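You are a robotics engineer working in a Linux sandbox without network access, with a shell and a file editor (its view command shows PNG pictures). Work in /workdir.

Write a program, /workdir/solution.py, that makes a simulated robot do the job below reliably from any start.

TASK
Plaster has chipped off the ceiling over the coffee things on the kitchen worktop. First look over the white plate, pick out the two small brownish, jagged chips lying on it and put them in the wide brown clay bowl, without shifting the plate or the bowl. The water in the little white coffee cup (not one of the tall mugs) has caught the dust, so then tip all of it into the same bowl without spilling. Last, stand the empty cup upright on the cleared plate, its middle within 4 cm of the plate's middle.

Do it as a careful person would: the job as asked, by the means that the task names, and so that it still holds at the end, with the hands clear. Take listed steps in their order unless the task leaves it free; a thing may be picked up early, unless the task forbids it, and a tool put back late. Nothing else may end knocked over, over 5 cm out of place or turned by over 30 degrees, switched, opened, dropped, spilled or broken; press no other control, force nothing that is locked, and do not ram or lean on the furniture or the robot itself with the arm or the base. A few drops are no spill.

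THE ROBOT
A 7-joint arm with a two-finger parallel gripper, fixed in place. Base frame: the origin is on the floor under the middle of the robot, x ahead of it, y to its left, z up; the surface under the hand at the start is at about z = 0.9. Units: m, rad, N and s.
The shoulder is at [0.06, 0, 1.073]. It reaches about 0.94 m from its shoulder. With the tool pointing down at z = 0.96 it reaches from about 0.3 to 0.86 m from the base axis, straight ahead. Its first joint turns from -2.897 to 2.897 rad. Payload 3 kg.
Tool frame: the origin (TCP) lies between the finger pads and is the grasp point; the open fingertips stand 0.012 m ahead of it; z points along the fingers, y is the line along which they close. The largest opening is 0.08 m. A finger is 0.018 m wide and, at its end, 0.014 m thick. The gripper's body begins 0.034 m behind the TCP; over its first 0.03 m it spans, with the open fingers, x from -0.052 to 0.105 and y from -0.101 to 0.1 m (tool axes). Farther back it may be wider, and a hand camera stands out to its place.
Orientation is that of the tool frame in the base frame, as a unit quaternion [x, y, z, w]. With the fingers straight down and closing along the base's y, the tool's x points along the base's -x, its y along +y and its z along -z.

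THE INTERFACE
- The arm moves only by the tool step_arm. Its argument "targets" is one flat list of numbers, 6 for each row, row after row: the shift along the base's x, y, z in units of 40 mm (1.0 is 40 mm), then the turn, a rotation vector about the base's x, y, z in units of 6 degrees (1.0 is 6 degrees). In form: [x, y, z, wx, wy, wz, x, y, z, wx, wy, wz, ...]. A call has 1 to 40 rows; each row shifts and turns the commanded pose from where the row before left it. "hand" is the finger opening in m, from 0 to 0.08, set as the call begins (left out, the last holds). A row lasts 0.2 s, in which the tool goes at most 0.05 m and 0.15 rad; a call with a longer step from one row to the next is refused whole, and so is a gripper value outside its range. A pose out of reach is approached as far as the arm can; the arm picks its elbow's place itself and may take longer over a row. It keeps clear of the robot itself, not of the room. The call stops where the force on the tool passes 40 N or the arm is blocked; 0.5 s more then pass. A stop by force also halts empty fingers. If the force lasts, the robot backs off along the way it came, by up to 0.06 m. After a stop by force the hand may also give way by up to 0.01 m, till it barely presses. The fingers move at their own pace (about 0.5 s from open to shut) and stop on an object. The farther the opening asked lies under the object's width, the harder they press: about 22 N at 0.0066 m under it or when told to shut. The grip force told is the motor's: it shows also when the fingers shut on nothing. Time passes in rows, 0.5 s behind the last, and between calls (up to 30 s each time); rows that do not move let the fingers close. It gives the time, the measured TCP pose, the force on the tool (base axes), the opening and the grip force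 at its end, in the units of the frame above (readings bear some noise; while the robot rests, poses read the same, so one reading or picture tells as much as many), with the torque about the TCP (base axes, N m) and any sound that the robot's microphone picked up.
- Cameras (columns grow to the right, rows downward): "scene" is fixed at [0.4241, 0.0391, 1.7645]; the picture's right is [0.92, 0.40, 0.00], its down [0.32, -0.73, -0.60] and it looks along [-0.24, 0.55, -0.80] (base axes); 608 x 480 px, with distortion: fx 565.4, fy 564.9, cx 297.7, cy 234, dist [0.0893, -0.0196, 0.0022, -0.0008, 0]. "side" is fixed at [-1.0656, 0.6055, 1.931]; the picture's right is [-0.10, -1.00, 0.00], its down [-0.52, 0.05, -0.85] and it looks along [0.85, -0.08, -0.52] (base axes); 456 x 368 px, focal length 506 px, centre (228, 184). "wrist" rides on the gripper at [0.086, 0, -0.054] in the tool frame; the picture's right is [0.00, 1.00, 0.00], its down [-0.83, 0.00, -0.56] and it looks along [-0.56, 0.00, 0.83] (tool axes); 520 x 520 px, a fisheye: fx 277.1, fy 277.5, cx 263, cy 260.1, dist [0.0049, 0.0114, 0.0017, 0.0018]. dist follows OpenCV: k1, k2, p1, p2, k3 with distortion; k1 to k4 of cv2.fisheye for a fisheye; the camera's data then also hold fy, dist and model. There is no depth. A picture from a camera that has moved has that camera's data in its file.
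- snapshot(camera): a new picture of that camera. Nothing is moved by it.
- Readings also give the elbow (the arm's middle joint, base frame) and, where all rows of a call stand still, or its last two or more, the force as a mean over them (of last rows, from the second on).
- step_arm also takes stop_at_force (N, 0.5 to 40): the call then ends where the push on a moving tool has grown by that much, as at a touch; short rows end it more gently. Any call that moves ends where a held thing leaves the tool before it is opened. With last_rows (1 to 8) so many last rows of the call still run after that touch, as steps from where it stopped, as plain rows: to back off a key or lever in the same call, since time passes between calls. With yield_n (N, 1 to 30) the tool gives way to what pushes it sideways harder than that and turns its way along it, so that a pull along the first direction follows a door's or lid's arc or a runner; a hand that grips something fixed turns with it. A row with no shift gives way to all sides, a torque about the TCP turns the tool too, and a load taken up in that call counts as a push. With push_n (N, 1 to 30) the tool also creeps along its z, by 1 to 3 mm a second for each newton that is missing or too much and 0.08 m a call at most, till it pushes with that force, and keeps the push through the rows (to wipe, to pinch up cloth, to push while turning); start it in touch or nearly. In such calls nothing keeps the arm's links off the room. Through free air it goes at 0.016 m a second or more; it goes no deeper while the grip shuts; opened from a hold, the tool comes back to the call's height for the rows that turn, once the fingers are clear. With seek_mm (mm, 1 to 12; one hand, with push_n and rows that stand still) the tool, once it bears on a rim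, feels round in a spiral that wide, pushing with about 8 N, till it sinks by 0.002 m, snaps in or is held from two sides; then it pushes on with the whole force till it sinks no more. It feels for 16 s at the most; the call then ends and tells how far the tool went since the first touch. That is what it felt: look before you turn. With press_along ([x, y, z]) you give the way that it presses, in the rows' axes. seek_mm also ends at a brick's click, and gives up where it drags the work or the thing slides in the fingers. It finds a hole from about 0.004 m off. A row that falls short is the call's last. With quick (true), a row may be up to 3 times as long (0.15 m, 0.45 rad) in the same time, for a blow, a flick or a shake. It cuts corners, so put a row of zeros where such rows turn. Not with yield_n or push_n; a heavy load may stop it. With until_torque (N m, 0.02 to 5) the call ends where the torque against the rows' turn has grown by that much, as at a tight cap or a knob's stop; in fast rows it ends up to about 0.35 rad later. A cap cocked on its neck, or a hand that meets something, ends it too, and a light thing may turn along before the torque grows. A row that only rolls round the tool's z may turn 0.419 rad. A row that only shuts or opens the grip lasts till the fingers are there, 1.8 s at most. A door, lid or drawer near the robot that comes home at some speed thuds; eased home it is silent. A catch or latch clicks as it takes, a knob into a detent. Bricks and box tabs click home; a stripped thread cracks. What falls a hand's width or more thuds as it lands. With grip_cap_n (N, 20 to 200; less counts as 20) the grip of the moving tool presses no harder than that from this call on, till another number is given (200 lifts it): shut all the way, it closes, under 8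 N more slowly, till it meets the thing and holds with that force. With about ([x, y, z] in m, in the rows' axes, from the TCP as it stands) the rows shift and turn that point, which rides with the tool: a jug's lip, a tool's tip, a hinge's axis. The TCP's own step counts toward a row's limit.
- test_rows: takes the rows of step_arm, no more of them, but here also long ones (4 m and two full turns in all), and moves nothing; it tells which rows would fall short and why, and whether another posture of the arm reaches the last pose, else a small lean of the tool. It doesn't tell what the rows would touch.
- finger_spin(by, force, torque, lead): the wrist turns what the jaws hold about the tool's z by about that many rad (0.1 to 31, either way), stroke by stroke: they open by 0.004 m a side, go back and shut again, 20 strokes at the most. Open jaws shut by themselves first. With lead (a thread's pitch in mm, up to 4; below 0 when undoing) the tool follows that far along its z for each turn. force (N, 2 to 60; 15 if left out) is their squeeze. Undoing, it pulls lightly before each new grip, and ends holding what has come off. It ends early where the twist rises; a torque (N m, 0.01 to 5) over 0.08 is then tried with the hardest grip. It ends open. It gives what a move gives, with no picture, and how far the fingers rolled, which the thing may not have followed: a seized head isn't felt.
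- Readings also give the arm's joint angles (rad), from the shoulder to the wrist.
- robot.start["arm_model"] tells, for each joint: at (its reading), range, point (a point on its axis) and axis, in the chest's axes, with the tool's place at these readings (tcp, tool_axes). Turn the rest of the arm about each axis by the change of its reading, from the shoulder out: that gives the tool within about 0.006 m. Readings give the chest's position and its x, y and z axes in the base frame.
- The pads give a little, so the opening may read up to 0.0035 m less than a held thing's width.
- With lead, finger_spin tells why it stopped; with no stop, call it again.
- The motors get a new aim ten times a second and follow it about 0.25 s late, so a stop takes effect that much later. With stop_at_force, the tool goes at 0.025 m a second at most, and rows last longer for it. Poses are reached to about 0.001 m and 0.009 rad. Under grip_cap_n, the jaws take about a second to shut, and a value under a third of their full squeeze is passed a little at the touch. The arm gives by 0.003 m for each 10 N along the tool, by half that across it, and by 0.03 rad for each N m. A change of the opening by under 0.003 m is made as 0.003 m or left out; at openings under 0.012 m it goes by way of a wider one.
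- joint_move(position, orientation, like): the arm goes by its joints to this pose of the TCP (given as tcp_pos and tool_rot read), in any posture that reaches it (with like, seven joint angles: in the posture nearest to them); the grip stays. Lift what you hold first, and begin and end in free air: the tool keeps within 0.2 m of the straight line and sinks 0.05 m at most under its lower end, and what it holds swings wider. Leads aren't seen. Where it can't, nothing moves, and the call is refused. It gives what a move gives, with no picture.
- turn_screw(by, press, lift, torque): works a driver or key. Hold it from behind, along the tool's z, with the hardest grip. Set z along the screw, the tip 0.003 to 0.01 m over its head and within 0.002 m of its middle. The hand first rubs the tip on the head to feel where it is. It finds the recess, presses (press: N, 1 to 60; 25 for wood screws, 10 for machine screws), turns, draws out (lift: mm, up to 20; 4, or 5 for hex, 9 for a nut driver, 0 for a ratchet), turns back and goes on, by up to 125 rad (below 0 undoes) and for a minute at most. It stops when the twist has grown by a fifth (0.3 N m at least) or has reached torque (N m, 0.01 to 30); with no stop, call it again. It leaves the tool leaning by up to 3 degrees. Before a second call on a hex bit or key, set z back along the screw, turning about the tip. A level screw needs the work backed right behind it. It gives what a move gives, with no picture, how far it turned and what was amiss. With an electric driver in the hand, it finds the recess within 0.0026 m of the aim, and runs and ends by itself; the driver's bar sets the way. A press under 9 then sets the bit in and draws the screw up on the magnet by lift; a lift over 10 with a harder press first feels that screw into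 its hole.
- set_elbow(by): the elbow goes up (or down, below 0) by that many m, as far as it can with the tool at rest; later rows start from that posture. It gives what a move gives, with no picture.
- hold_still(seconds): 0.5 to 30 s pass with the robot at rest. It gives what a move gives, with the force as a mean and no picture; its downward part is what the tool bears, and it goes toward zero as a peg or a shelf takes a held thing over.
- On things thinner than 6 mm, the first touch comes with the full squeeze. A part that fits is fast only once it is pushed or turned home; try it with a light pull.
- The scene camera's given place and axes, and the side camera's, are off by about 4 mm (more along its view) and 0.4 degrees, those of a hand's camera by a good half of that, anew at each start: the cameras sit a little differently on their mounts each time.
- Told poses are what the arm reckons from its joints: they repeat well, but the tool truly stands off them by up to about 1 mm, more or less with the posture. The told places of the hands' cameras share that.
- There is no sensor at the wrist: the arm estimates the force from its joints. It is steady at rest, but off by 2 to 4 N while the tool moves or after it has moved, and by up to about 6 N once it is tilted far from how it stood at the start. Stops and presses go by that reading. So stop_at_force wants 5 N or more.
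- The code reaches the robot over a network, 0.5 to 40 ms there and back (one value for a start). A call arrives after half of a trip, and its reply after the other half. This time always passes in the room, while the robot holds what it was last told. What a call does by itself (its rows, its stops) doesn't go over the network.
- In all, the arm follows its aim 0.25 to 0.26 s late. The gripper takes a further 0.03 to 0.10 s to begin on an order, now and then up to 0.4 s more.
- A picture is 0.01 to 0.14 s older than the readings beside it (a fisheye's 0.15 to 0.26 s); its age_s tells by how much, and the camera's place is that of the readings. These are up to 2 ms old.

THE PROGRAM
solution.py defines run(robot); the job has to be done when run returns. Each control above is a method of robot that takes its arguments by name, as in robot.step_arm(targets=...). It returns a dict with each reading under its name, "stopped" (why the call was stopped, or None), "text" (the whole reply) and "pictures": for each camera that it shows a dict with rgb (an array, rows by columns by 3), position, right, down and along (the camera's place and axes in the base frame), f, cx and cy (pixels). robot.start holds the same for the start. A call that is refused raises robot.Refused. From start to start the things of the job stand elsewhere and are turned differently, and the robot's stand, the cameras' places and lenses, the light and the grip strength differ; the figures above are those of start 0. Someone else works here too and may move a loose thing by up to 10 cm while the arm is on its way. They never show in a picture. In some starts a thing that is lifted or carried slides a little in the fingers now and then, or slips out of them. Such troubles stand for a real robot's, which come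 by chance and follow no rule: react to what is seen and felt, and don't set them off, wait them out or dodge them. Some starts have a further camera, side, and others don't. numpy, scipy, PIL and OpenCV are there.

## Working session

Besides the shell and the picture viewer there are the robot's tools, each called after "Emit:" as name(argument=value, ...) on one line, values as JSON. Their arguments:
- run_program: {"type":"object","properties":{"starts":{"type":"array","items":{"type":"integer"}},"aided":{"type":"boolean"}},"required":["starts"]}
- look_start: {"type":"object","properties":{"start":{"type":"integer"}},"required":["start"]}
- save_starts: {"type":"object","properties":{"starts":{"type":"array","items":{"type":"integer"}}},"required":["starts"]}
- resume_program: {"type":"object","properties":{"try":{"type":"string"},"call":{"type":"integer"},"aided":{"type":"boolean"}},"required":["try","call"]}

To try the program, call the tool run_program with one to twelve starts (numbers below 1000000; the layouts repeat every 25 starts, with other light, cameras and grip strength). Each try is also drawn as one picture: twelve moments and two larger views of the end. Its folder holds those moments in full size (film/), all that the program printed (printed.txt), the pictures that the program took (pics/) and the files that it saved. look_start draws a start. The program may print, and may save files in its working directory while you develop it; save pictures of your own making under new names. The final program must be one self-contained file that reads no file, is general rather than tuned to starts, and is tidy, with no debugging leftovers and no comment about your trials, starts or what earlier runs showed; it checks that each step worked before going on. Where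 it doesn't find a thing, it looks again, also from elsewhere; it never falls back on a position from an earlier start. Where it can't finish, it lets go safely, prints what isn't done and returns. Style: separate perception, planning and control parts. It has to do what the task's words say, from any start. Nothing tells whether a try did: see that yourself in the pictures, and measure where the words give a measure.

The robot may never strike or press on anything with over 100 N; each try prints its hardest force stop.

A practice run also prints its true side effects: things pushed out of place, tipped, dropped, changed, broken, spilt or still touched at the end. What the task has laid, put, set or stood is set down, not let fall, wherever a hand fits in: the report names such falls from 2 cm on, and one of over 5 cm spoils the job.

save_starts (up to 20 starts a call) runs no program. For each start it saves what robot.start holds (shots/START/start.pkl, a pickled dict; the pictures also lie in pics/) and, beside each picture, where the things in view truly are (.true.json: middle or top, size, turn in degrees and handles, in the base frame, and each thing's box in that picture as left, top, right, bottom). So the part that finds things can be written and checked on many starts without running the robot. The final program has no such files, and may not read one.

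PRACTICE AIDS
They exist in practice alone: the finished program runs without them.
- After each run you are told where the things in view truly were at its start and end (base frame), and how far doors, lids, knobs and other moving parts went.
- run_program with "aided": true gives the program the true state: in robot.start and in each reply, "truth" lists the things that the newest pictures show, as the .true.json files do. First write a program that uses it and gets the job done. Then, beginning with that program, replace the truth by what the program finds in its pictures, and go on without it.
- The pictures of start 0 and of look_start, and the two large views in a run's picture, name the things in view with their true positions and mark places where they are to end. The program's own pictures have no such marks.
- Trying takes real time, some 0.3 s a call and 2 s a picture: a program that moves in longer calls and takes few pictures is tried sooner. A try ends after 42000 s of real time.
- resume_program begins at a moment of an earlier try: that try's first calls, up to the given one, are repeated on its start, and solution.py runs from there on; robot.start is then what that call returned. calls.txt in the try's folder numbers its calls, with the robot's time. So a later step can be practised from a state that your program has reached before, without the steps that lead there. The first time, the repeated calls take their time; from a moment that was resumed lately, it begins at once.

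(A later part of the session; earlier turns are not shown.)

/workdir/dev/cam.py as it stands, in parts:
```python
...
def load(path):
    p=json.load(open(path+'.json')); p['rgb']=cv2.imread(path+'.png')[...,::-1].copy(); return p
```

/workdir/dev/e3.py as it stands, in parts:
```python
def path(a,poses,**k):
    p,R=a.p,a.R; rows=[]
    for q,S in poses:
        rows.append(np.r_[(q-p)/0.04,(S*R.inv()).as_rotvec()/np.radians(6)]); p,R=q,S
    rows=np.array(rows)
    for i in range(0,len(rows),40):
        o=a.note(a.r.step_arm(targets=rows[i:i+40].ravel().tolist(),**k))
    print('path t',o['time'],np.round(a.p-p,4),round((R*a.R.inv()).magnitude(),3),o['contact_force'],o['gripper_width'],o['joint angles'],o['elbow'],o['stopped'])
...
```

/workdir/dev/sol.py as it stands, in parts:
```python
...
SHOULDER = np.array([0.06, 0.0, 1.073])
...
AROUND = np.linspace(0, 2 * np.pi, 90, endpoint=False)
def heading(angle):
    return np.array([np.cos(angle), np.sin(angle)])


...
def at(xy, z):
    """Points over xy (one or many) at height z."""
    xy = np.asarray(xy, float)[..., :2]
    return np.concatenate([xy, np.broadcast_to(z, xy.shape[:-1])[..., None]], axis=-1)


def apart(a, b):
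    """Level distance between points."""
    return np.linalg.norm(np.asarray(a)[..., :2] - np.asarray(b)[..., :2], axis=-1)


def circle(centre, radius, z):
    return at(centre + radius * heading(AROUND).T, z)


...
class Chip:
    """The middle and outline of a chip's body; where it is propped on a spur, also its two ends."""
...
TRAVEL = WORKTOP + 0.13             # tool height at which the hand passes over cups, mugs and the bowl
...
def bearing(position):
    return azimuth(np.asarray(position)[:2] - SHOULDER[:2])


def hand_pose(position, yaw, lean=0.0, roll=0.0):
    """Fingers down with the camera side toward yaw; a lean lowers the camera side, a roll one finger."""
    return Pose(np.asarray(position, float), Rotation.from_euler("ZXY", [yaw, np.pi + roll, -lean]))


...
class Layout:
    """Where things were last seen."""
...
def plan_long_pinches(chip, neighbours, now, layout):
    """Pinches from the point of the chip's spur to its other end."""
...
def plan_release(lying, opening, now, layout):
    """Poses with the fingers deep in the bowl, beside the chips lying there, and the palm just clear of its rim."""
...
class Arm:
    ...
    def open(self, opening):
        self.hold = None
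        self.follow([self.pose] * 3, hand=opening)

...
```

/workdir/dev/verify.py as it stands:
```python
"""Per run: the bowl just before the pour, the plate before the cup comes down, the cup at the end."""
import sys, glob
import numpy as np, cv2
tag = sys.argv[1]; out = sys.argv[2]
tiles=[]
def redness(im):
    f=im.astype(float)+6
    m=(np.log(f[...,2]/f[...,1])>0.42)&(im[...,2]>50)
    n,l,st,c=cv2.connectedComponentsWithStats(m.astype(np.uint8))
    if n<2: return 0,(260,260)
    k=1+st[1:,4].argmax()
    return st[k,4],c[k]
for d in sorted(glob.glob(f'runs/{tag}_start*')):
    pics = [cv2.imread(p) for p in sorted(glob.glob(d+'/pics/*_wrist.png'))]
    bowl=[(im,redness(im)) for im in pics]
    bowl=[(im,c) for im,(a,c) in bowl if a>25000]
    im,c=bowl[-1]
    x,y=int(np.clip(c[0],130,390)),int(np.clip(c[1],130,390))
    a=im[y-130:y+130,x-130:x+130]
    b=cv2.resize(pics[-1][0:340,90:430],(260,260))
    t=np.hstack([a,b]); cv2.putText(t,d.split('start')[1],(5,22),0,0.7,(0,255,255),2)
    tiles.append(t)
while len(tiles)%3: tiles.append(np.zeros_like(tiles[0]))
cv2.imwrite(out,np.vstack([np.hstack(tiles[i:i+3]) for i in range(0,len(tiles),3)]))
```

Emit:
run_program(starts=[703,4])

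```text
start 703: the program ran to its end; ended at 216 s after 124 calls; force stops 0; side effects: none; picture: runs/090_start703/film.png
truly, at the start (base frame, m): plaster flake middle [0.229, 0.511, 0.91], turned 0.0 degrees; clay bowl middle [0.541, 0.539, 0.931], turned -7.0 degrees; plaster flake middle [0.29, 0.55, 0.91], turned 1.0 degrees; coffee cup middle [0.073, 0.694, 0.926], turned -49.0 degrees; side plate middle [0.26, 0.53, 0.908], turned 0.0 degrees; cleaning cloth middle [-0.09, 0.579, 0.905], its own corners [[-0.134, 0.525, 0.903], [-0.129, 0.523, 0.905], [-0.127, 0.524, 0.906], [-0.132, 0.527, 0.909]], 27% lying open
truly, at the end (base frame, m): plaster flake middle [0.535, 0.541, 0.908], turned -2.0 degrees; clay bowl middle [0.541, 0.539, 0.931], turned -7.0 degrees; coffee cup middle [0.253, 0.529, 0.934], turned -170.0 degrees; side plate middle [0.26, 0.53, 0.908], turned 0.0 degrees
truly, parts that move: programme dial turns from 0 (shut) to 300 (open) degrees: 0 at the start, 0 to 0 on the way, 0 at the end; spin speed dial turns from 0 (shut) to 120 (open) degrees: 60 at the start, 60 to 60 on the way, 60 at the end; oven timer dial turns from 0 (shut) to 270 (open) degrees: -0 at the start, -0 to -0 on the way, -0 at the end; half load button slides from 0 (shut) to 4 (open) mm: -0 at the start, -0 to -0 on the way, -0 at the end; washer start button slides from 0 (shut) to 4 (open) mm: -0 at the start, -0 to -0 on the way, -0 at the end; oven mode dial turns from 0 (shut) to 180 (open) degrees: 0 at the start, 0 to 0 on the way, 0 at the end

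start 4: the program ran to its end; ended at 212 s after 131 calls; force stops 0; side effects: none; picture: runs/090_start4/film.png
truly, at the start (base frame, m): plaster flake middle [0.229, 0.461, 0.91], turned 0.0 degrees; clay bowl middle [0.486, 0.443, 0.931], turned -83.0 degrees; plaster flake middle [0.29, 0.5, 0.91], turned 1.0 degrees; coffee cup middle [0.077, 0.473, 0.926], turned 135.0 degrees; side plate middle [0.26, 0.48, 0.908], turned 0.0 degrees
truly, at the end (base frame, m): clay bowl middle [0.486, 0.443, 0.931], turned -83.0 degrees; coffee cup middle [0.255, 0.486, 0.934], turned 136.0 degrees; side plate middle [0.26, 0.48, 0.908], turned 1.0 degrees
truly, parts that move: programme dial turns from 0 (shut) to 300 (open) degrees: 0 at the start, 0 to 0 on the way, 0 at the end; spin speed dial turns from 0 (shut) to 120 (open) degrees: 60 at the start, 60 to 60 on the way, 60 at the end; oven timer dial turns from 0 (shut) to 270 (open) degrees: -0 at the start, -0 to -0 on the way, -0 at the end; soap drawer slides from 0 (shut) to 160 (open) mm: 0 at the start, 0 to 0 on the way, 0 at the end
```

```bash
cd /workdir; for s in 703 4; do echo "== $s"; sed -E "s/ q \[.*\] el \[[^]]*\]//; s/err \[[^]]*\] //" runs/090_start$s/log.txt | grep -E -A1 "^(touch)" | grep rows | cut -c1-100;  grep -E "^(hard|EVENT|in bowl)" runs/090_start$s/log.txt | cut -c1-90; done
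cat > dev/t44.py <<'EOF'
"""Offline: release and lengthwise plans exist in every layout (also with the bowl moved)."""
import sys, glob, json, time
sys.path.insert(0,'/workdir/dev')
import sol; sol.log=lambda *a:None
from sol import *
rng=np.random.default_rng(0)
for s in range(25):
    tr=json.load(open(f'/workdir/shots/{s}/pics/000_scene.true.json')); tr=tr['things'] if isinstance(tr,dict) else tr
    g=lambda n:[t for t in tr if t['name']==n]
    if not (g('side plate') and g('clay bowl') and g('coffee cup')): print(s,'incomplete'); continue
    L=Layout(); pl=g('side plate')[0]
    L.place.update(plate=np.array(pl['centre'][:2]),bowl=np.array(g('clay bowl')[0]['centre'][:2]),cup=np.array(g('coffee cup')[0]['centre'][:2]))
    R=Rotation.from_euler('z',np.radians(pl['yaw'])).as_matrix()[:2,:2]; P=L.place['plate']
    L.others=np.concatenate([circle(P+R@np.array(c),r,z)[::4] for c,r,top in [((0.117,0.27),.039,.994),((-0.045,0.335),.039,.994),((-0.185,0.285),.027,.966),((0.245,0.30),.06,1.1)] for z in np.arange(top,0.92,-0.024)])
    now=hand_pose(at(P,TRAVEL),bearing(P)+np.radians(130)); b0=L.place['bowl']; out=[]; t0=time.time()
    for extra in (0,0.05,0.08):
        L.place['bowl']=b=b0+extra*heading(bearing(b0))
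        for op in (0.03,0.04):
            r=plan_release([Chip(b,None,())],op,now,L)
            out.append('%2.0f'%(apart(r[0].position,b)*1e3) if r else '--')
    L.place['bowl']=b0; ok=0
    for a in np.radians(np.arange(0,360,10)):
        c=P+0.017*heading(rng.uniform(0,7)); ch=Chip(c,c+0.006*heading(AROUND).T,(c-0.019*heading(a),c+0.01*heading(a)))
        ok+=bool(plan_long_pinches(ch,[],now,L))
    print(s,'reach %.2f'%apart(b0,SHOULDER),*out,'long',ok,'/36','%.1fs'%(time.time()-t0))
EOF
cd /tmp && python /workdir/dev/t44.py
```

```text
== 703
  rows 5 [0.2351, 0.5097, 0.9407] F [-1.7, 0.3, -0.9] w 0.0146 20.1 
  rows 5 [0.27, 0.5469, 0.9398] F [-1.0, -1.3, -1.2] w 0.03 20.7 
hard True 32.3
in bowl 0 on plate [(array([0.2323, 0.5085]), False), (array([0.2939, 0.5493]), True)]
in bowl 1 on plate [(array([0.2946, 0.5488]), True)]
EVENT rake [0.2946 0.5488] [209.9838  14.3239  -0.    ] 13
in bowl 1 on plate [(array([0.2706, 0.5409]), True)]
in bowl 2 on plate []
== 4
  rows 5 [0.2349, 0.459, 0.9402] F [-0.8, -0.3, 0.9] w 0.0147 16.8 
  rows 5 [0.2658, 0.487, 0.9404] F [-0.4, 1.4, 0.0] w 0.0299 17.4 
hard True 33.2
in bowl 0 on plate [(array([0.2315, 0.4585]), False), (array([0.2935, 0.499 ]), True)]
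in bowl 1 on plate [(array([0.2938, 0.4984]), True)]
EVENT rake [0.2938 0.4984] [195.2324  14.3239  -0.    ] 12
in bowl 1 on plate [(array([0.2715, 0.4887]), True)]
in bowl 2 on plate []
0 reach 0.68 25 22 25 22 25 22 long 36 /36 0.5s
1 reach 0.68 25 22 25 22 25 22 long 36 /36 0.4s
2 reach 0.74 22 22 22 22 22 19 long 36 /36 0.4s
3 reach 0.72 22 22 22 22 22 19 long 36 /36 0.4s
4 reach 0.61 22 22 22 22 22 22 long 36 /36 0.7s
5 reach 0.76 22 22 22 19 22 22 long 36 /36 0.3s
6 reach 0.72 25 22 25 22 22 17 long 36 /36 0.3s
7 reach 0.60 25 22 25 22 25 22 long 36 /36 0.5s
8 reach 0.72 25 22 25 22 22 19 long 36 /36 0.3s
9 reach 0.65 25 22 25 22 25 22 long 36 /36 0.5s
10 reach 0.71 22 22 22 22 22 22 long 36 /36 0.5s
11 reach 0.72 25 22 22 22 22 19 long 36 /36 0.4s
12 reach 0.74 25 22 25 25 25 25 long 36 /36 0.2s
13 reach 0.66 25 22 25 22 25 22 long 36 /36 0.5s
14 reach 0.63 25 22 25 22 25 22 long 36 /36 0.5s
15 reach 0.65 22 22 22 22 25 22 long 36 /36 0.6s
16 reach 0.77 25 22 22 17 25 25 long 36 /36 0.2s
17 reach 0.66 25 22 25 22 25 22 long 36 /36 0.5s
18 reach 0.67 22 22 22 22 22 22 long 36 /36 0.7s
19 reach 0.65 22 22 22 22 22 22 long 36 /36 0.7s
20 reach 0.67 22 22 22 22 22 22 long 36 /36 0.7s
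21 reach 0.64 25 22 25 22 25 22 long 36 /36 0.5s
22 reach 0.73 25 22 25 22 22 19 long 36 /36 0.3s
23 reach 0.60 22 22 22 22 22 22 long 36 /36 0.7s
24 reach 0.77 25 22 25 22 22 22 long 36 /36 0.3s
```

```bash
cd /workdir; python dev/final.py; cp solution.py old/solution_final2.py; rm -rf old/src_final2; cp -r src old/src_final2; sed -i 's/out.append(f"{p\[-13:-10\]}:min.*/out.append(f"{p[-13:-10]}:{is_bare(P,plain,plate)}")/; s/+glob.glob(.runs\/06\[4-9\]_start\*.)//' dev/t40.py; python dev/t40.py | cut -c1-50; diff old/solution_final1.py solution.py | grep '^>' | cut -c3- | head -150
```

```text
unused ['_', '__init__', 'run']
undefined []
1223 lines; long: []
070_start700 070:True 123:True 132:True
070_start701 070:True 118:True 127:True
070_start702 071:True 114:True 123:True
070_start703 070:False 147:False 156:True
070_start704 076:True 129:True 138:True
070_start705 085:True 122:True 131:True
070_start706 069:True 118:True 127:True
070_start707 070:True 125:True 134:True
070_start708 069:True 120:True 129:True
070_start709 069:True 123:True 132:True
070_start710 070:True 117:True 126:True
070_start711 069:True 116:True 125:True
BOWL_RADIUS, BOWL_BASE, BOWL_RIM, BOWL_FLOOR = 0.098, 0.05, WORKTOP + 0.061, WORKTOP + 0.006
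SPUR_POINT = 0.008          # by which a chip's spur reaches farther than it shows
    """The middle and outline of a chip's body; where it is propped on a spur, also its two ends."""
    ends: tuple
def spur_ends(dark, middle, outline):
    """The point of the thin, dark spur that a chip is propped on, and the end opposite; empty if there is none.

    Seen from that point the chip's body lies to the right. The other way up the chip lies flat.
    """
    if len(dark) == 0:
        return ()
    point = dark[apart(dark, middle).argmax()]
    end = dark[apart(dark, point).argmax()]
    along = azimuth(end - point)
    stands_out = 0.0015 < -cv2.pointPolygonTest(outline, point.tolist(), True) < 0.009
    propped = stands_out and (middle - point) @ heading(along - np.pi / 2) > 0
    return (point - SPUR_POINT * heading(along), end) if propped else ()


    _, shades = cv2.connectedComponents((light < -0.65).astype(np.uint8))
            outline = cv2.convexHull(patch.astype(np.float32))[:, 0]
            dark = places[(shades > 0) & (shades == np.median(shades[labels == label]))]
            chips.append(Chip(middle, outline, spur_ends(dark, middle, outline)))
def is_bare(picture, plain, plate):
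    """Whether nothing dark, not even crumbs, lies on the plate inside its coloured ring."""
    step, radius = 0.0006, 0.075
    places = grid(plate, radius, step)
    layers = picture.sample(at(places, WELL_FLOOR))
    dark = (layers[LIGHT] < plain[LIGHT] - 0.8) & (layers[SEEN] > 0) & (apart(places, plate) < radius)
    return dark.sum() * step ** 2 < 15e-6


def level_pinches(pinches, chip, neighbours, now, layout):
    """Of (misfit, pose, opening) triples, those with room and the fingertips on level ground, as (pose, opening)."""
    for misfit, pose, opening in pinches:
        uneven = np.ptp(layout.ground(np.vstack([pose.to_base(fingertips(opening))[:, :2], chip.centre])))
        if uneven < 0.0006 and approachable(pose) and clearance(pose, obstacles) > 0.001:
            misfit += 4 * (opening + uneven) + treads_on(neighbours, pose, opening)
            options.append((1000 * misfit + crowding(pose, obstacles, 0.012) + effort(now, pose), (pose, opening)))
    return cheapest(options)


def plan_narrow_pinches(chip, neighbours, margin, now, layout):
    """Pinches across the chip's narrow side. Where the palm needs room, the hand leans away."""
    placings, pinches = ((0.0, 0.0), (-0.003, 0.0), (0.003, 0.0), (0.004, -0.2), (0.005, -0.38)), []
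        pinches.append((0.3 * abs(shift) + 0.02 * abs(lean), grounded(centre, yaw, lean, opening, layout), opening))
    return level_pinches(pinches, chip, neighbours, now, layout)


def plan_long_pinches(chip, neighbours, now, layout):
    """Pinches from the point of the chip's spur to its other end."""
    point, end = chip.ends
    opening = apart(point, end) + 0.011
    poses = [grounded((point + end) / 2, azimuth(end - point) + turn, 0.0, opening, layout)
             for turn in (-np.pi / 2, np.pi / 2)]
    pinches = [(0.0, pose, opening) for pose in poses if not treads_on(neighbours, pose, opening)]
    return level_pinches(pinches, chip, neighbours, now, layout)
    if not 0.018 < np.linalg.norm(outward) < PLATE_RADIUS:
        places = chip.centre + np.outer(np.arange(behind, 0.03 - outward @ heading(back), -0.003), heading(back))
def plan_release(lying, opening, now, layout):
    for spot in cheapest(zip(0.3 * apart(spots, bowl) + stretch - room, spots)):
        for pose in plan_over(spot, BOWL_RIM - 0.032, now, layout.obstacles(without=(BOWL,)))[:1]:
            if apart(pose.to_base(fingertips(opening)), bowl).max() < BOWL_BASE:
                return [lifted_clear(pose, layout.rim(BOWL), 0.0035)]
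    return []
NO_CAP, HARD_SQUEEZE = 200, 28.5            # N; jaws that shut on nothing with more than that can crush plaster
        self.quick_jaws = self.hard_jaws = self.heard_crash = False
            self.heard_crash |= "crash" in self.reading["text"]
        """Shut the empty hand to learn how hard its full squeeze is, and whether that force cap slows it."""
        self.open(0.02)
        self.follow([self.pose] * 2, hand=0.0, grip_cap_n=NO_CAP)
        self.hard_jaws = self.reading["gripper_force"] > HARD_SQUEEZE
    @property
    def release(self):
        """The opening at which the fingers are clear of what they hold."""
        return FULL_OPENING if self.has_cup else max(0.03, self.arm.opening + 0.01)

    def plate_pictures(self):
        """Close pictures of the plate from ever more sides."""
        yield self.look_at(PLATE, 0.03)
        for view in plan_plate_views(self.layout.place["plate"]):
            self.travel(view)
            picture = self.arm.picture()
            yield picture if self.sight(picture, PLATE) else self.look_at(PLATE, 0.03)

        """The chips on the plate, from its middle outward, a propped one later; none only if it is seen bare."""
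        for picture in self.plate_pictures():
            plate = self.layout.place["plate"]
            chips = find_chips(picture, self.plain, plate, PLATE_RADIUS, WELL_FLOOR)
            if chips or is_bare(picture, self.plain, plate):
                return sorted(chips, key=lambda chip: apart(chip.centre, plate) + 0.015 * bool(chip.ends))
        raise Trouble("crumbs too small to pick up lie on the plate")
    def pick_chip(self, chip, neighbours, misses):
        """Pinch a chip, or first rake it to where the fingers can stand beside it; tells whether it is held.

        A propped chip rolls on edge in a narrow pinch, and so thin a thing gets the full squeeze.
        Hard jaws therefore take it by its ends.
        """
        margin = max(0.012, 0.024 - chip.width) + 0.002 * (misses % 3)
        narrow = plan_narrow_pinches(chip, neighbours, margin, self.arm.pose, self.layout)
        if self.arm.hard_jaws and chip.ends and misses < 6:
            fitting = plan_long_pinches(chip, neighbours, self.arm.pose, self.layout)
        else:
            fitting = [(pose, opening) for pose, opening in narrow[:1] if opening <= chip.width + margin + 0.0015]
        if not fitting:
        grasp, opening = first(fitting + narrow, "a chip lies out of reach")
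            goal = first(plan_release(lying, self.release, self.arm.pose, self.layout), "the bowl is out of reach")
                self.arm.open(self.release)
                if len(lying) >= CHIPS or lying and laid >= CHIPS and not self.arm.heard_crash:
                raise Trouble("a chip has broken" if self.arm.heard_crash else "a chip is nowhere to be seen")
                if self.pick_chip(chip, chips, misses):
        self.arm.open(self.release)
```

Emit:
run_program(starts=[712,713,714,715,716,717,718,719,720,721,722,723])

```text
start 712: the program ran to its end; ended at 187 s after 111 calls; force stops 0; side effects: none; picture: runs/091_start712/film.png
truly, at the start (base frame, m): plaster flake middle [0.179, 0.511, 0.91], turned 0.0 degrees; clay bowl middle [0.458, 0.619, 0.931], turned -104.0 degrees; plaster flake middle [0.24, 0.55, 0.91], turned 1.0 degrees; coffee cup middle [0.025, 0.545, 0.926], turned -49.0 degrees; side plate middle [0.21, 0.53, 0.908], turned 0.0 degrees
truly, at the end (base frame, m): plaster flake middle [0.45, 0.62, 0.908], turned -5.0 degrees; clay bowl middle [0.458, 0.619, 0.931], turned -104.0 degrees; plaster flake middle [0.471, 0.629, 0.908], turned 23.0 degrees; coffee cup middle [0.203, 0.529, 0.934], turned -165.0 degrees; side plate middle [0.21, 0.53, 0.908], turned 0.0 degrees
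truly, parts that move: programme dial turns from 0 (shut) to 300 (open) degrees: 0 at the start, 0 to 0 on the way, 0 at the end; spin speed dial turns from 0 (shut) to 120 (open) degrees: 60 at the start, 60 to 60 on the way, 60 at the end; oven timer dial turns from 0 (shut) to 270 (open) degrees: -0 at the start, -0 to -0 on the way, -0 at the end; half load button slides from 0 (shut) to 4 (open) mm: -0 at the start, -0 to -0 on the way, -0 at the end; washer start button slides from 0 (shut) to 4 (open) mm: -0 at the start, -0 to -0 on the way, -0 at the end; washer power button slides from 0 (shut) to 4 (open) mm: -0 at the start, -0 to -0 on the way, -0 at the end

start 713: the program ran to its end; ended at 178 s after 114 calls; force stops 0; side effects: none; picture: runs/091_start713/film.png
truly, at the start (base frame, m): plaster flake middle [0.179, 0.461, 0.91], turned 0.0 degrees; clay bowl middle [0.485, 0.503, 0.931], turned 161.0 degrees; plaster flake middle [0.24, 0.5, 0.91], turned 1.0 degrees; coffee cup middle [0.031, 0.585, 0.926], turned -155.0 degrees; side plate middle [0.21, 0.48, 0.908], turned 0.0 degrees
truly, at the end (base frame, m): clay bowl middle [0.485, 0.503, 0.931], turned 161.0 degrees; coffee cup middle [0.203, 0.48, 0.934], turned -174.0 degrees; side plate middle [0.21, 0.48, 0.908], turned 0.0 degrees
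truly, parts that move: oven timer dial turns from 0 (shut) to 270 (open) degrees: -0 at the start, -0 to -0 on the way, -0 at the end

start 714: the program ran to its end; ended at 198 s after 124 calls; force stops 0; side effects: none; picture: runs/091_start714/film.png
truly, at the start (base frame, m): plaster flake middle [0.179, 0.511, 0.91], turned 0.0 degrees; clay bowl middle [0.47, 0.472, 0.931], turned 96.0 degrees; plaster flake middle [0.24, 0.55, 0.91], turned 1.0 degrees; coffee cup middle [0.04, 0.454, 0.926], turned -8.0 degrees; side plate middle [0.21, 0.53, 0.908], turned 0.0 degrees
truly, at the end (base frame, m): clay bowl middle [0.47, 0.472, 0.931], turned 96.0 degrees; coffee cup middle [0.202, 0.526, 0.934], turned -165.0 degrees; side plate middle [0.21, 0.53, 0.908], turned 0.0 degrees
truly, parts that move: front left hob knob turns from 0 (shut) to 150 (open) degrees: 0 at the start, 0 to 0 on the way, 0 at the end; back left hob knob turns from 0 (shut) to 150 (open) degrees: 0 at the start, 0 to 0 on the way, 0 at the end; oven mode dial turns from 0 (shut) to 180 (open) degrees: -0 at the start, -0 to -0 on the way, -0 at the end; oven timer dial turns from 0 (shut) to 270 (open) degrees: -0 at the start, -0 to -0 on the way, -0 at the end

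start 715: the program ran to its end; ended at 179 s after 112 calls; force stops 0; side effects: none; picture: runs/091_start715/film.png
truly, at the start (base frame, m): plaster flake middle [0.453, 0.27, 0.91], turned -45.0 degrees; clay bowl middle [0.704, 0.105, 0.931], turned -47.0 degrees; plaster flake middle [0.523, 0.254, 0.91], turned -44.0 degrees; coffee cup middle [0.324, 0.359, 0.926], turned 151.0 degrees; side plate middle [0.488, 0.262, 0.908], turned -45.0 degrees
truly, at the end (base frame, m): clay bowl middle [0.704, 0.105, 0.931], turned -46.0 degrees; coffee cup middle [0.484, 0.27, 0.934], turned 130.0 degrees; side plate middle [0.488, 0.262, 0.908], turned -45.0 degrees
truly, parts that move: oven timer dial turns from 0 (shut) to 270 (open) degrees: -0 at the start, -0 to -0 on the way, -0 at the end

start 716: the program ran to its end; ended at 251 s after 119 calls; force stops 0; side effects: none; picture: runs/091_start716/film.png
truly, at the start (base frame, m): plaster flake middle [0.179, 0.561, 0.91], turned 0.0 degrees; clay bowl middle [0.454, 0.657, 0.931], turned 167.0 degrees; plaster flake middle [0.24, 0.6, 0.91], turned 1.0 degrees; coffee cup middle [0.048, 0.573, 0.926], turned 17.0 degrees; side plate middle [0.21, 0.58, 0.908], turned 0.0 degrees
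truly, at the end (base frame, m): clay bowl middle [0.454, 0.657, 0.931], turned 167.0 degrees; coffee cup middle [0.204, 0.579, 0.934], turned -161.0 degrees; side plate middle [0.21, 0.58, 0.908], turned 0.0 degrees
truly, parts that move: oven timer dial turns from 0 (shut) to 270 (open) degrees: -0 at the start, -0 to -0 on the way, -0 at the end

start 717: the program ran to its end; ended at 176 s after 112 calls; force stops 0; side effects: none; picture: runs/091_start717/film.png
truly, at the start (base frame, m): plaster flake middle [0.129, 0.511, 0.91], turned 0.0 degrees; clay bowl middle [0.404, 0.561, 0.931], turned -69.0 degrees; plaster flake middle [0.19, 0.55, 0.91], turned 1.0 degrees; coffee cup middle [-0.017, 0.599, 0.926], turned 151.0 degrees; side plate middle [0.16, 0.53, 0.908], turned 0.0 degrees
truly, at the end (base frame, m): clay bowl middle [0.404, 0.561, 0.931], turned -69.0 degrees; coffee cup middle [0.153, 0.536, 0.934], turned 145.0 degrees; side plate middle [0.16, 0.53, 0.908], turned 0.0 degrees
truly, parts that move: oven timer dial turns from 0 (shut) to 270 (open) degrees: -0 at the start, -0 to -0 on the way, -0 at the end

start 718: the program ran to its end; ended at 219 s after 124 calls; force stops 0; side effects: none; picture: runs/091_start718/film.png
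truly, at the start (base frame, m): plaster flake middle [0.229, 0.511, 0.91], turned 0.0 degrees; clay bowl middle [0.49, 0.515, 0.931], turned 78.0 degrees; plaster flake middle [0.29, 0.55, 0.91], turned 1.0 degrees; coffee cup middle [0.079, 0.705, 0.926], turned 105.0 degrees; side plate middle [0.26, 0.53, 0.908], turned 0.0 degrees
truly, at the end (base frame, m): clay bowl middle [0.49, 0.515, 0.931], turned 78.0 degrees; coffee cup middle [0.254, 0.527, 0.934], turned -134.0 degrees; side plate middle [0.259, 0.532, 0.908], turned 0.0 degrees
truly, parts that move: programme dial turns from 0 (shut) to 300 (open) degrees: 0 at the start, 0 to 0 on the way, 0 at the end; spin speed dial turns from 0 (shut) to 120 (open) degrees: 60 at the start, 60 to 60 on the way, 60 at the end; oven timer dial turns from 0 (shut) to 270 (open) degrees: -0 at the start, -0 to -0 on the way, -0 at the end; half load button slides from 0 (shut) to 4 (open) mm: -0 at the start, -0 to -0 on the way, -0 at the end; washer start button slides from 0 (shut) to 4 (open) mm: -0 at the start, -0 to -0 on the way, -0 at the end; washer power button slides from 0 (shut) to 4 (open) mm: -0 at the start, -0 to -0 on the way, -0 at the end

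start 719: the program ran to its end; ended at 198 s after 115 calls; force stops 0; side effects: none; picture: runs/091_start719/film.png
truly, at the start (base frame, m): plaster flake middle [0.229, 0.461, 0.91], turned 0.0 degrees; clay bowl middle [0.527, 0.454, 0.931], turned -21.0 degrees; plaster flake middle [0.29, 0.5, 0.91], turned 1.0 degrees; coffee cup middle [0.068, 0.386, 0.926], turned 73.0 degrees; side plate middle [0.26, 0.48, 0.908], turned 0.0 degrees; crock lid middle [0.505, 0.78, 1.086], turned 0.0 degrees; mug middle [0.396, 0.758, 0.947], turned 10.0 degrees
truly, at the end (base frame, m): plaster flake middle [0.52, 0.455, 0.908], turned -17.0 degrees; clay bowl middle [0.527, 0.454, 0.931], turned -21.0 degrees; plaster flake middle [0.543, 0.459, 0.909], turned -39.0 degrees; coffee cup middle [0.251, 0.48, 0.934], turned -170.0 degrees; side plate middle [0.26, 0.48, 0.908], turned 0.0 degrees; cleaning cloth middle [-0.09, 0.529, 0.905], its own corners [[-0.134, 0.475, 0.903], [-0.129, 0.473, 0.905], [-0.127, 0.474, 0.906], [-0.132, 0.477, 0.909]], 27% lying open
truly, parts that move: programme dial turns from 0 (shut) to 300 (open) degrees: 0 at the start, 0 to 0 on the way, 0 at the end; spin speed dial turns from 0 (shut) to 120 (open) degrees: 60 at the start, 60 to 60 on the way, 60 at the end; oven timer dial turns from 0 (shut) to 270 (open) degrees: -0 at the start, -0 to -0 on the way, -0 at the end; half load button slides from 0 (shut) to 4 (open) mm: -0 at the start, -0 to -0 on the way, -0 at the end; washer start button slides from 0 (shut) to 4 (open) mm: -0 at the start, -0 to -0 on the way, -0 at the end; washer power button slides from 0 (shut) to 4 (open) mm: -0 at the start, -0 to -0 on the way, -0 at the end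; soap drawer slides from 0 (shut) to 160 (open) mm: 0 at the start, 0 to 0 on the way, 0 at the end

start 720: the program ran to its end; ended at 105 s after 63 calls; force stops 0; side effects: none; picture: runs/091_start720/film.png
truly, at the start (base frame, m): plaster flake middle [0.179, 0.461, 0.91], turned 0.0 degrees; clay bowl middle [0.487, 0.517, 0.931], turned 68.0 degrees; plaster flake middle [0.24, 0.5, 0.91], turned 1.0 degrees; coffee cup middle [0.049, 0.454, 0.926], turned -164.0 degrees; side plate middle [0.21, 0.48, 0.908], turned 0.0 degrees
truly, at the end (base frame, m): plaster flake middle [0.393, 0.562, 0.902], turned -68.0 degrees; clay bowl middle [0.487, 0.517, 0.931], turned 68.0 degrees; plaster flake middle [0.497, 0.515, 0.909], turned 40.0 degrees; coffee cup middle [0.049, 0.454, 0.926], turned -164.0 degrees; side plate middle [0.211, 0.479, 0.908], turned 0.0 degrees
truly, parts that move: front left hob knob turns from 0 (shut) to 150 (open) degrees: 0 at the start, 0 to 0 on the way, 0 at the end; oven timer dial turns from 0 (shut) to 270 (open) degrees: -0 at the start, -0 to -0 on the way, -0 at the end; oven mode dial turns from 0 (shut) to 180 (open) degrees: 0 at the start, 0 to 0 on the way, 0 at the end
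A chip slipped out of the fingers.
Stopped: a chip lies out of reach. Not done: putting the chips in the bowl, emptying the cup and standing it on the plate.

start 721: the program ran to its end; ended at 216 s after 128 calls; force stops 0; side effects: none; picture: runs/091_start721/film.png
truly, at the start (base frame, m): plaster flake middle [0.179, 0.461, 0.91], turned 0.0 degrees; clay bowl middle [0.47, 0.486, 0.931], turned -121.0 degrees; plaster flake middle [0.24, 0.5, 0.91], turned 1.0 degrees; coffee cup middle [0.04, 0.657, 0.926], turned -7.0 degrees; side plate middle [0.21, 0.48, 0.908], turned 0.0 degrees
truly, at the end (base frame, m): clay bowl middle [0.47, 0.486, 0.931], turned -121.0 degrees; coffee cup middle [0.202, 0.479, 0.934], turned -168.0 degrees; side plate middle [0.21, 0.481, 0.908], turned 0.0 degrees
truly, parts that move: programme dial turns from 0 (shut) to 300 (open) degrees: 0 at the start, 0 to 0 on the way, 0 at the end; spin speed dial turns from 0 (shut) to 120 (open) degrees: 60 at the start, 60 to 60 on the way, 60 at the end; oven timer dial turns from 0 (shut) to 270 (open) degrees: -0 at the start, -0 to -0 on the way, -0 at the end; half load button slides from 0 (shut) to 4 (open) mm: -0 at the start, -0 to -0 on the way, -0 at the end; washer start button slides from 0 (shut) to 4 (open) mm: -0 at the start, -0 to -0 on the way, -0 at the end

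start 722: the program ran to its end; ended at 181 s after 109 calls; force stops 0; side effects: none; picture: runs/091_start722/film.png
truly, at the start (base frame, m): plaster flake middle [0.229, 0.561, 0.91], turned 0.0 degrees; clay bowl middle [0.515, 0.576, 0.931], turned 88.0 degrees; plaster flake middle [0.29, 0.6, 0.91], turned 1.0 degrees; coffee cup middle [0.084, 0.747, 0.926], turned 122.0 degrees; side plate middle [0.26, 0.58, 0.908], turned 0.0 degrees
truly, at the end (base frame, m): clay bowl middle [0.515, 0.576, 0.931], turned 88.0 degrees; coffee cup middle [0.255, 0.586, 0.934], turned 140.0 degrees; side plate middle [0.26, 0.58, 0.908], turned 0.0 degrees
truly, parts that move: front left hob knob turns from 0 (shut) to 150 (open) degrees: 0 at the start, 0 to 0 on the way, 0 at the end; oven mode dial turns from 0 (shut) to 180 (open) degrees: -0 at the start, -0 to -0 on the way, -0 at the end; oven timer dial turns from 0 (shut) to 270 (open) degrees: -0 at the start, -0 to -0 on the way, -0 at the end

start 723: the program ran to its end; ended at 178 s after 115 calls; force stops 0; side effects: none; picture: runs/091_start723/film.png
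truly, at the start (base frame, m): plaster flake middle [0.417, 0.234, 0.91], turned -45.0 degrees; clay bowl middle [0.657, 0.021, 0.931], turned -14.0 degrees; plaster flake middle [0.488, 0.219, 0.91], turned -44.0 degrees; coffee cup middle [0.362, 0.404, 0.926], turned 158.0 degrees; side plate middle [0.453, 0.226, 0.908], turned -45.0 degrees; crock lid middle [0.838, 0.265, 1.086], turned -45.0 degrees; storage crock middle [0.838, 0.265, 0.985], turned -45.0 degrees; mug middle [0.745, 0.326, 0.947], turned -35.0 degrees
truly, at the end (base frame, m): clay bowl middle [0.657, 0.021, 0.931], turned -14.0 degrees; coffee cup middle [0.447, 0.233, 0.934], turned 136.0 degrees; side plate middle [0.453, 0.227, 0.908], turned -44.0 degrees; crock lid middle [0.838, 0.265, 1.086], turned -45.0 degrees
truly, parts that move: programme dial turns from 0 (shut) to 300 (open) degrees: 0 at the start, 0 to 0 on the way, 0 at the end; spin speed dial turns from 0 (shut) to 120 (open) degrees: 60 at the start, 60 to 60 on the way, 60 at the end; oven timer dial turns from 0 (shut) to 270 (open) degrees: -0 at the start, -0 to -0 on the way, -0 at the end
```

```bash
cd /workdir; cmp solution.py old/solution_final2.py && echo final2; python dev/verify.py 091 /tmp/v2.png; python - <<'EOF'
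import cv2,glob,numpy as np
ps=sorted(glob.glob('runs/091_start720/pics/*_wrist.png'))[8:]
ts=[]
for p in ps:
    im=cv2.resize(cv2.imread(p),(312,312),interpolation=cv2.INTER_AREA); cv2.putText(im,p[-13:-10],(5,20),0,0.6,(0,255,255),2); ts.append(im)
while len(ts)%5: ts.append(np.zeros_like(ts[0]))
cv2.imwrite('/tmp/v3.png',np.vstack([np.hstack(ts[i:i+5]) for i in range(0,len(ts),5)]))
EOF
tail -n 38 runs/091_start720/calls.txt | tr '\n' ';'
```

```text
final2
26 40.0 s step_arm;27 42.7 s step_arm;28 42.7 s snapshot;29 45.5 s step_arm;30 45.5 s snapshot;31 47.3 s step_arm;32 48.8 s step_arm;33 48.8 s snapshot;34 53.1 s step_arm;35 55.0 s step_arm;36 56.9 s step_arm;37 59.0 s step_arm;38 60.3 s step_arm;39 61.8 s step_arm;40 61.9 s snapshot;41 64.6 s step_arm;42 64.6 s snapshot;43 66.0 s step_arm;44 67.5 s step_arm;45 67.5 s snapshot;46 71.5 s step_arm;47 73.9 s step_arm;48 75.8 s step_arm;49 78.5 s step_arm;50 78.5 s snapshot;51 84.7 s step_arm;52 86.0 s step_arm;53 88.3 s step_arm;54 89.4 s step_arm;55 89.4 s snapshot;56 92.1 s step_arm;57 92.1 s snapshot;58 94.9 s step_arm;59 94.9 s snapshot;60 96.7 s step_arm;61 96.7 s snapshot;62 101.6 s step_arm;63 105.3 s step_arm;
```

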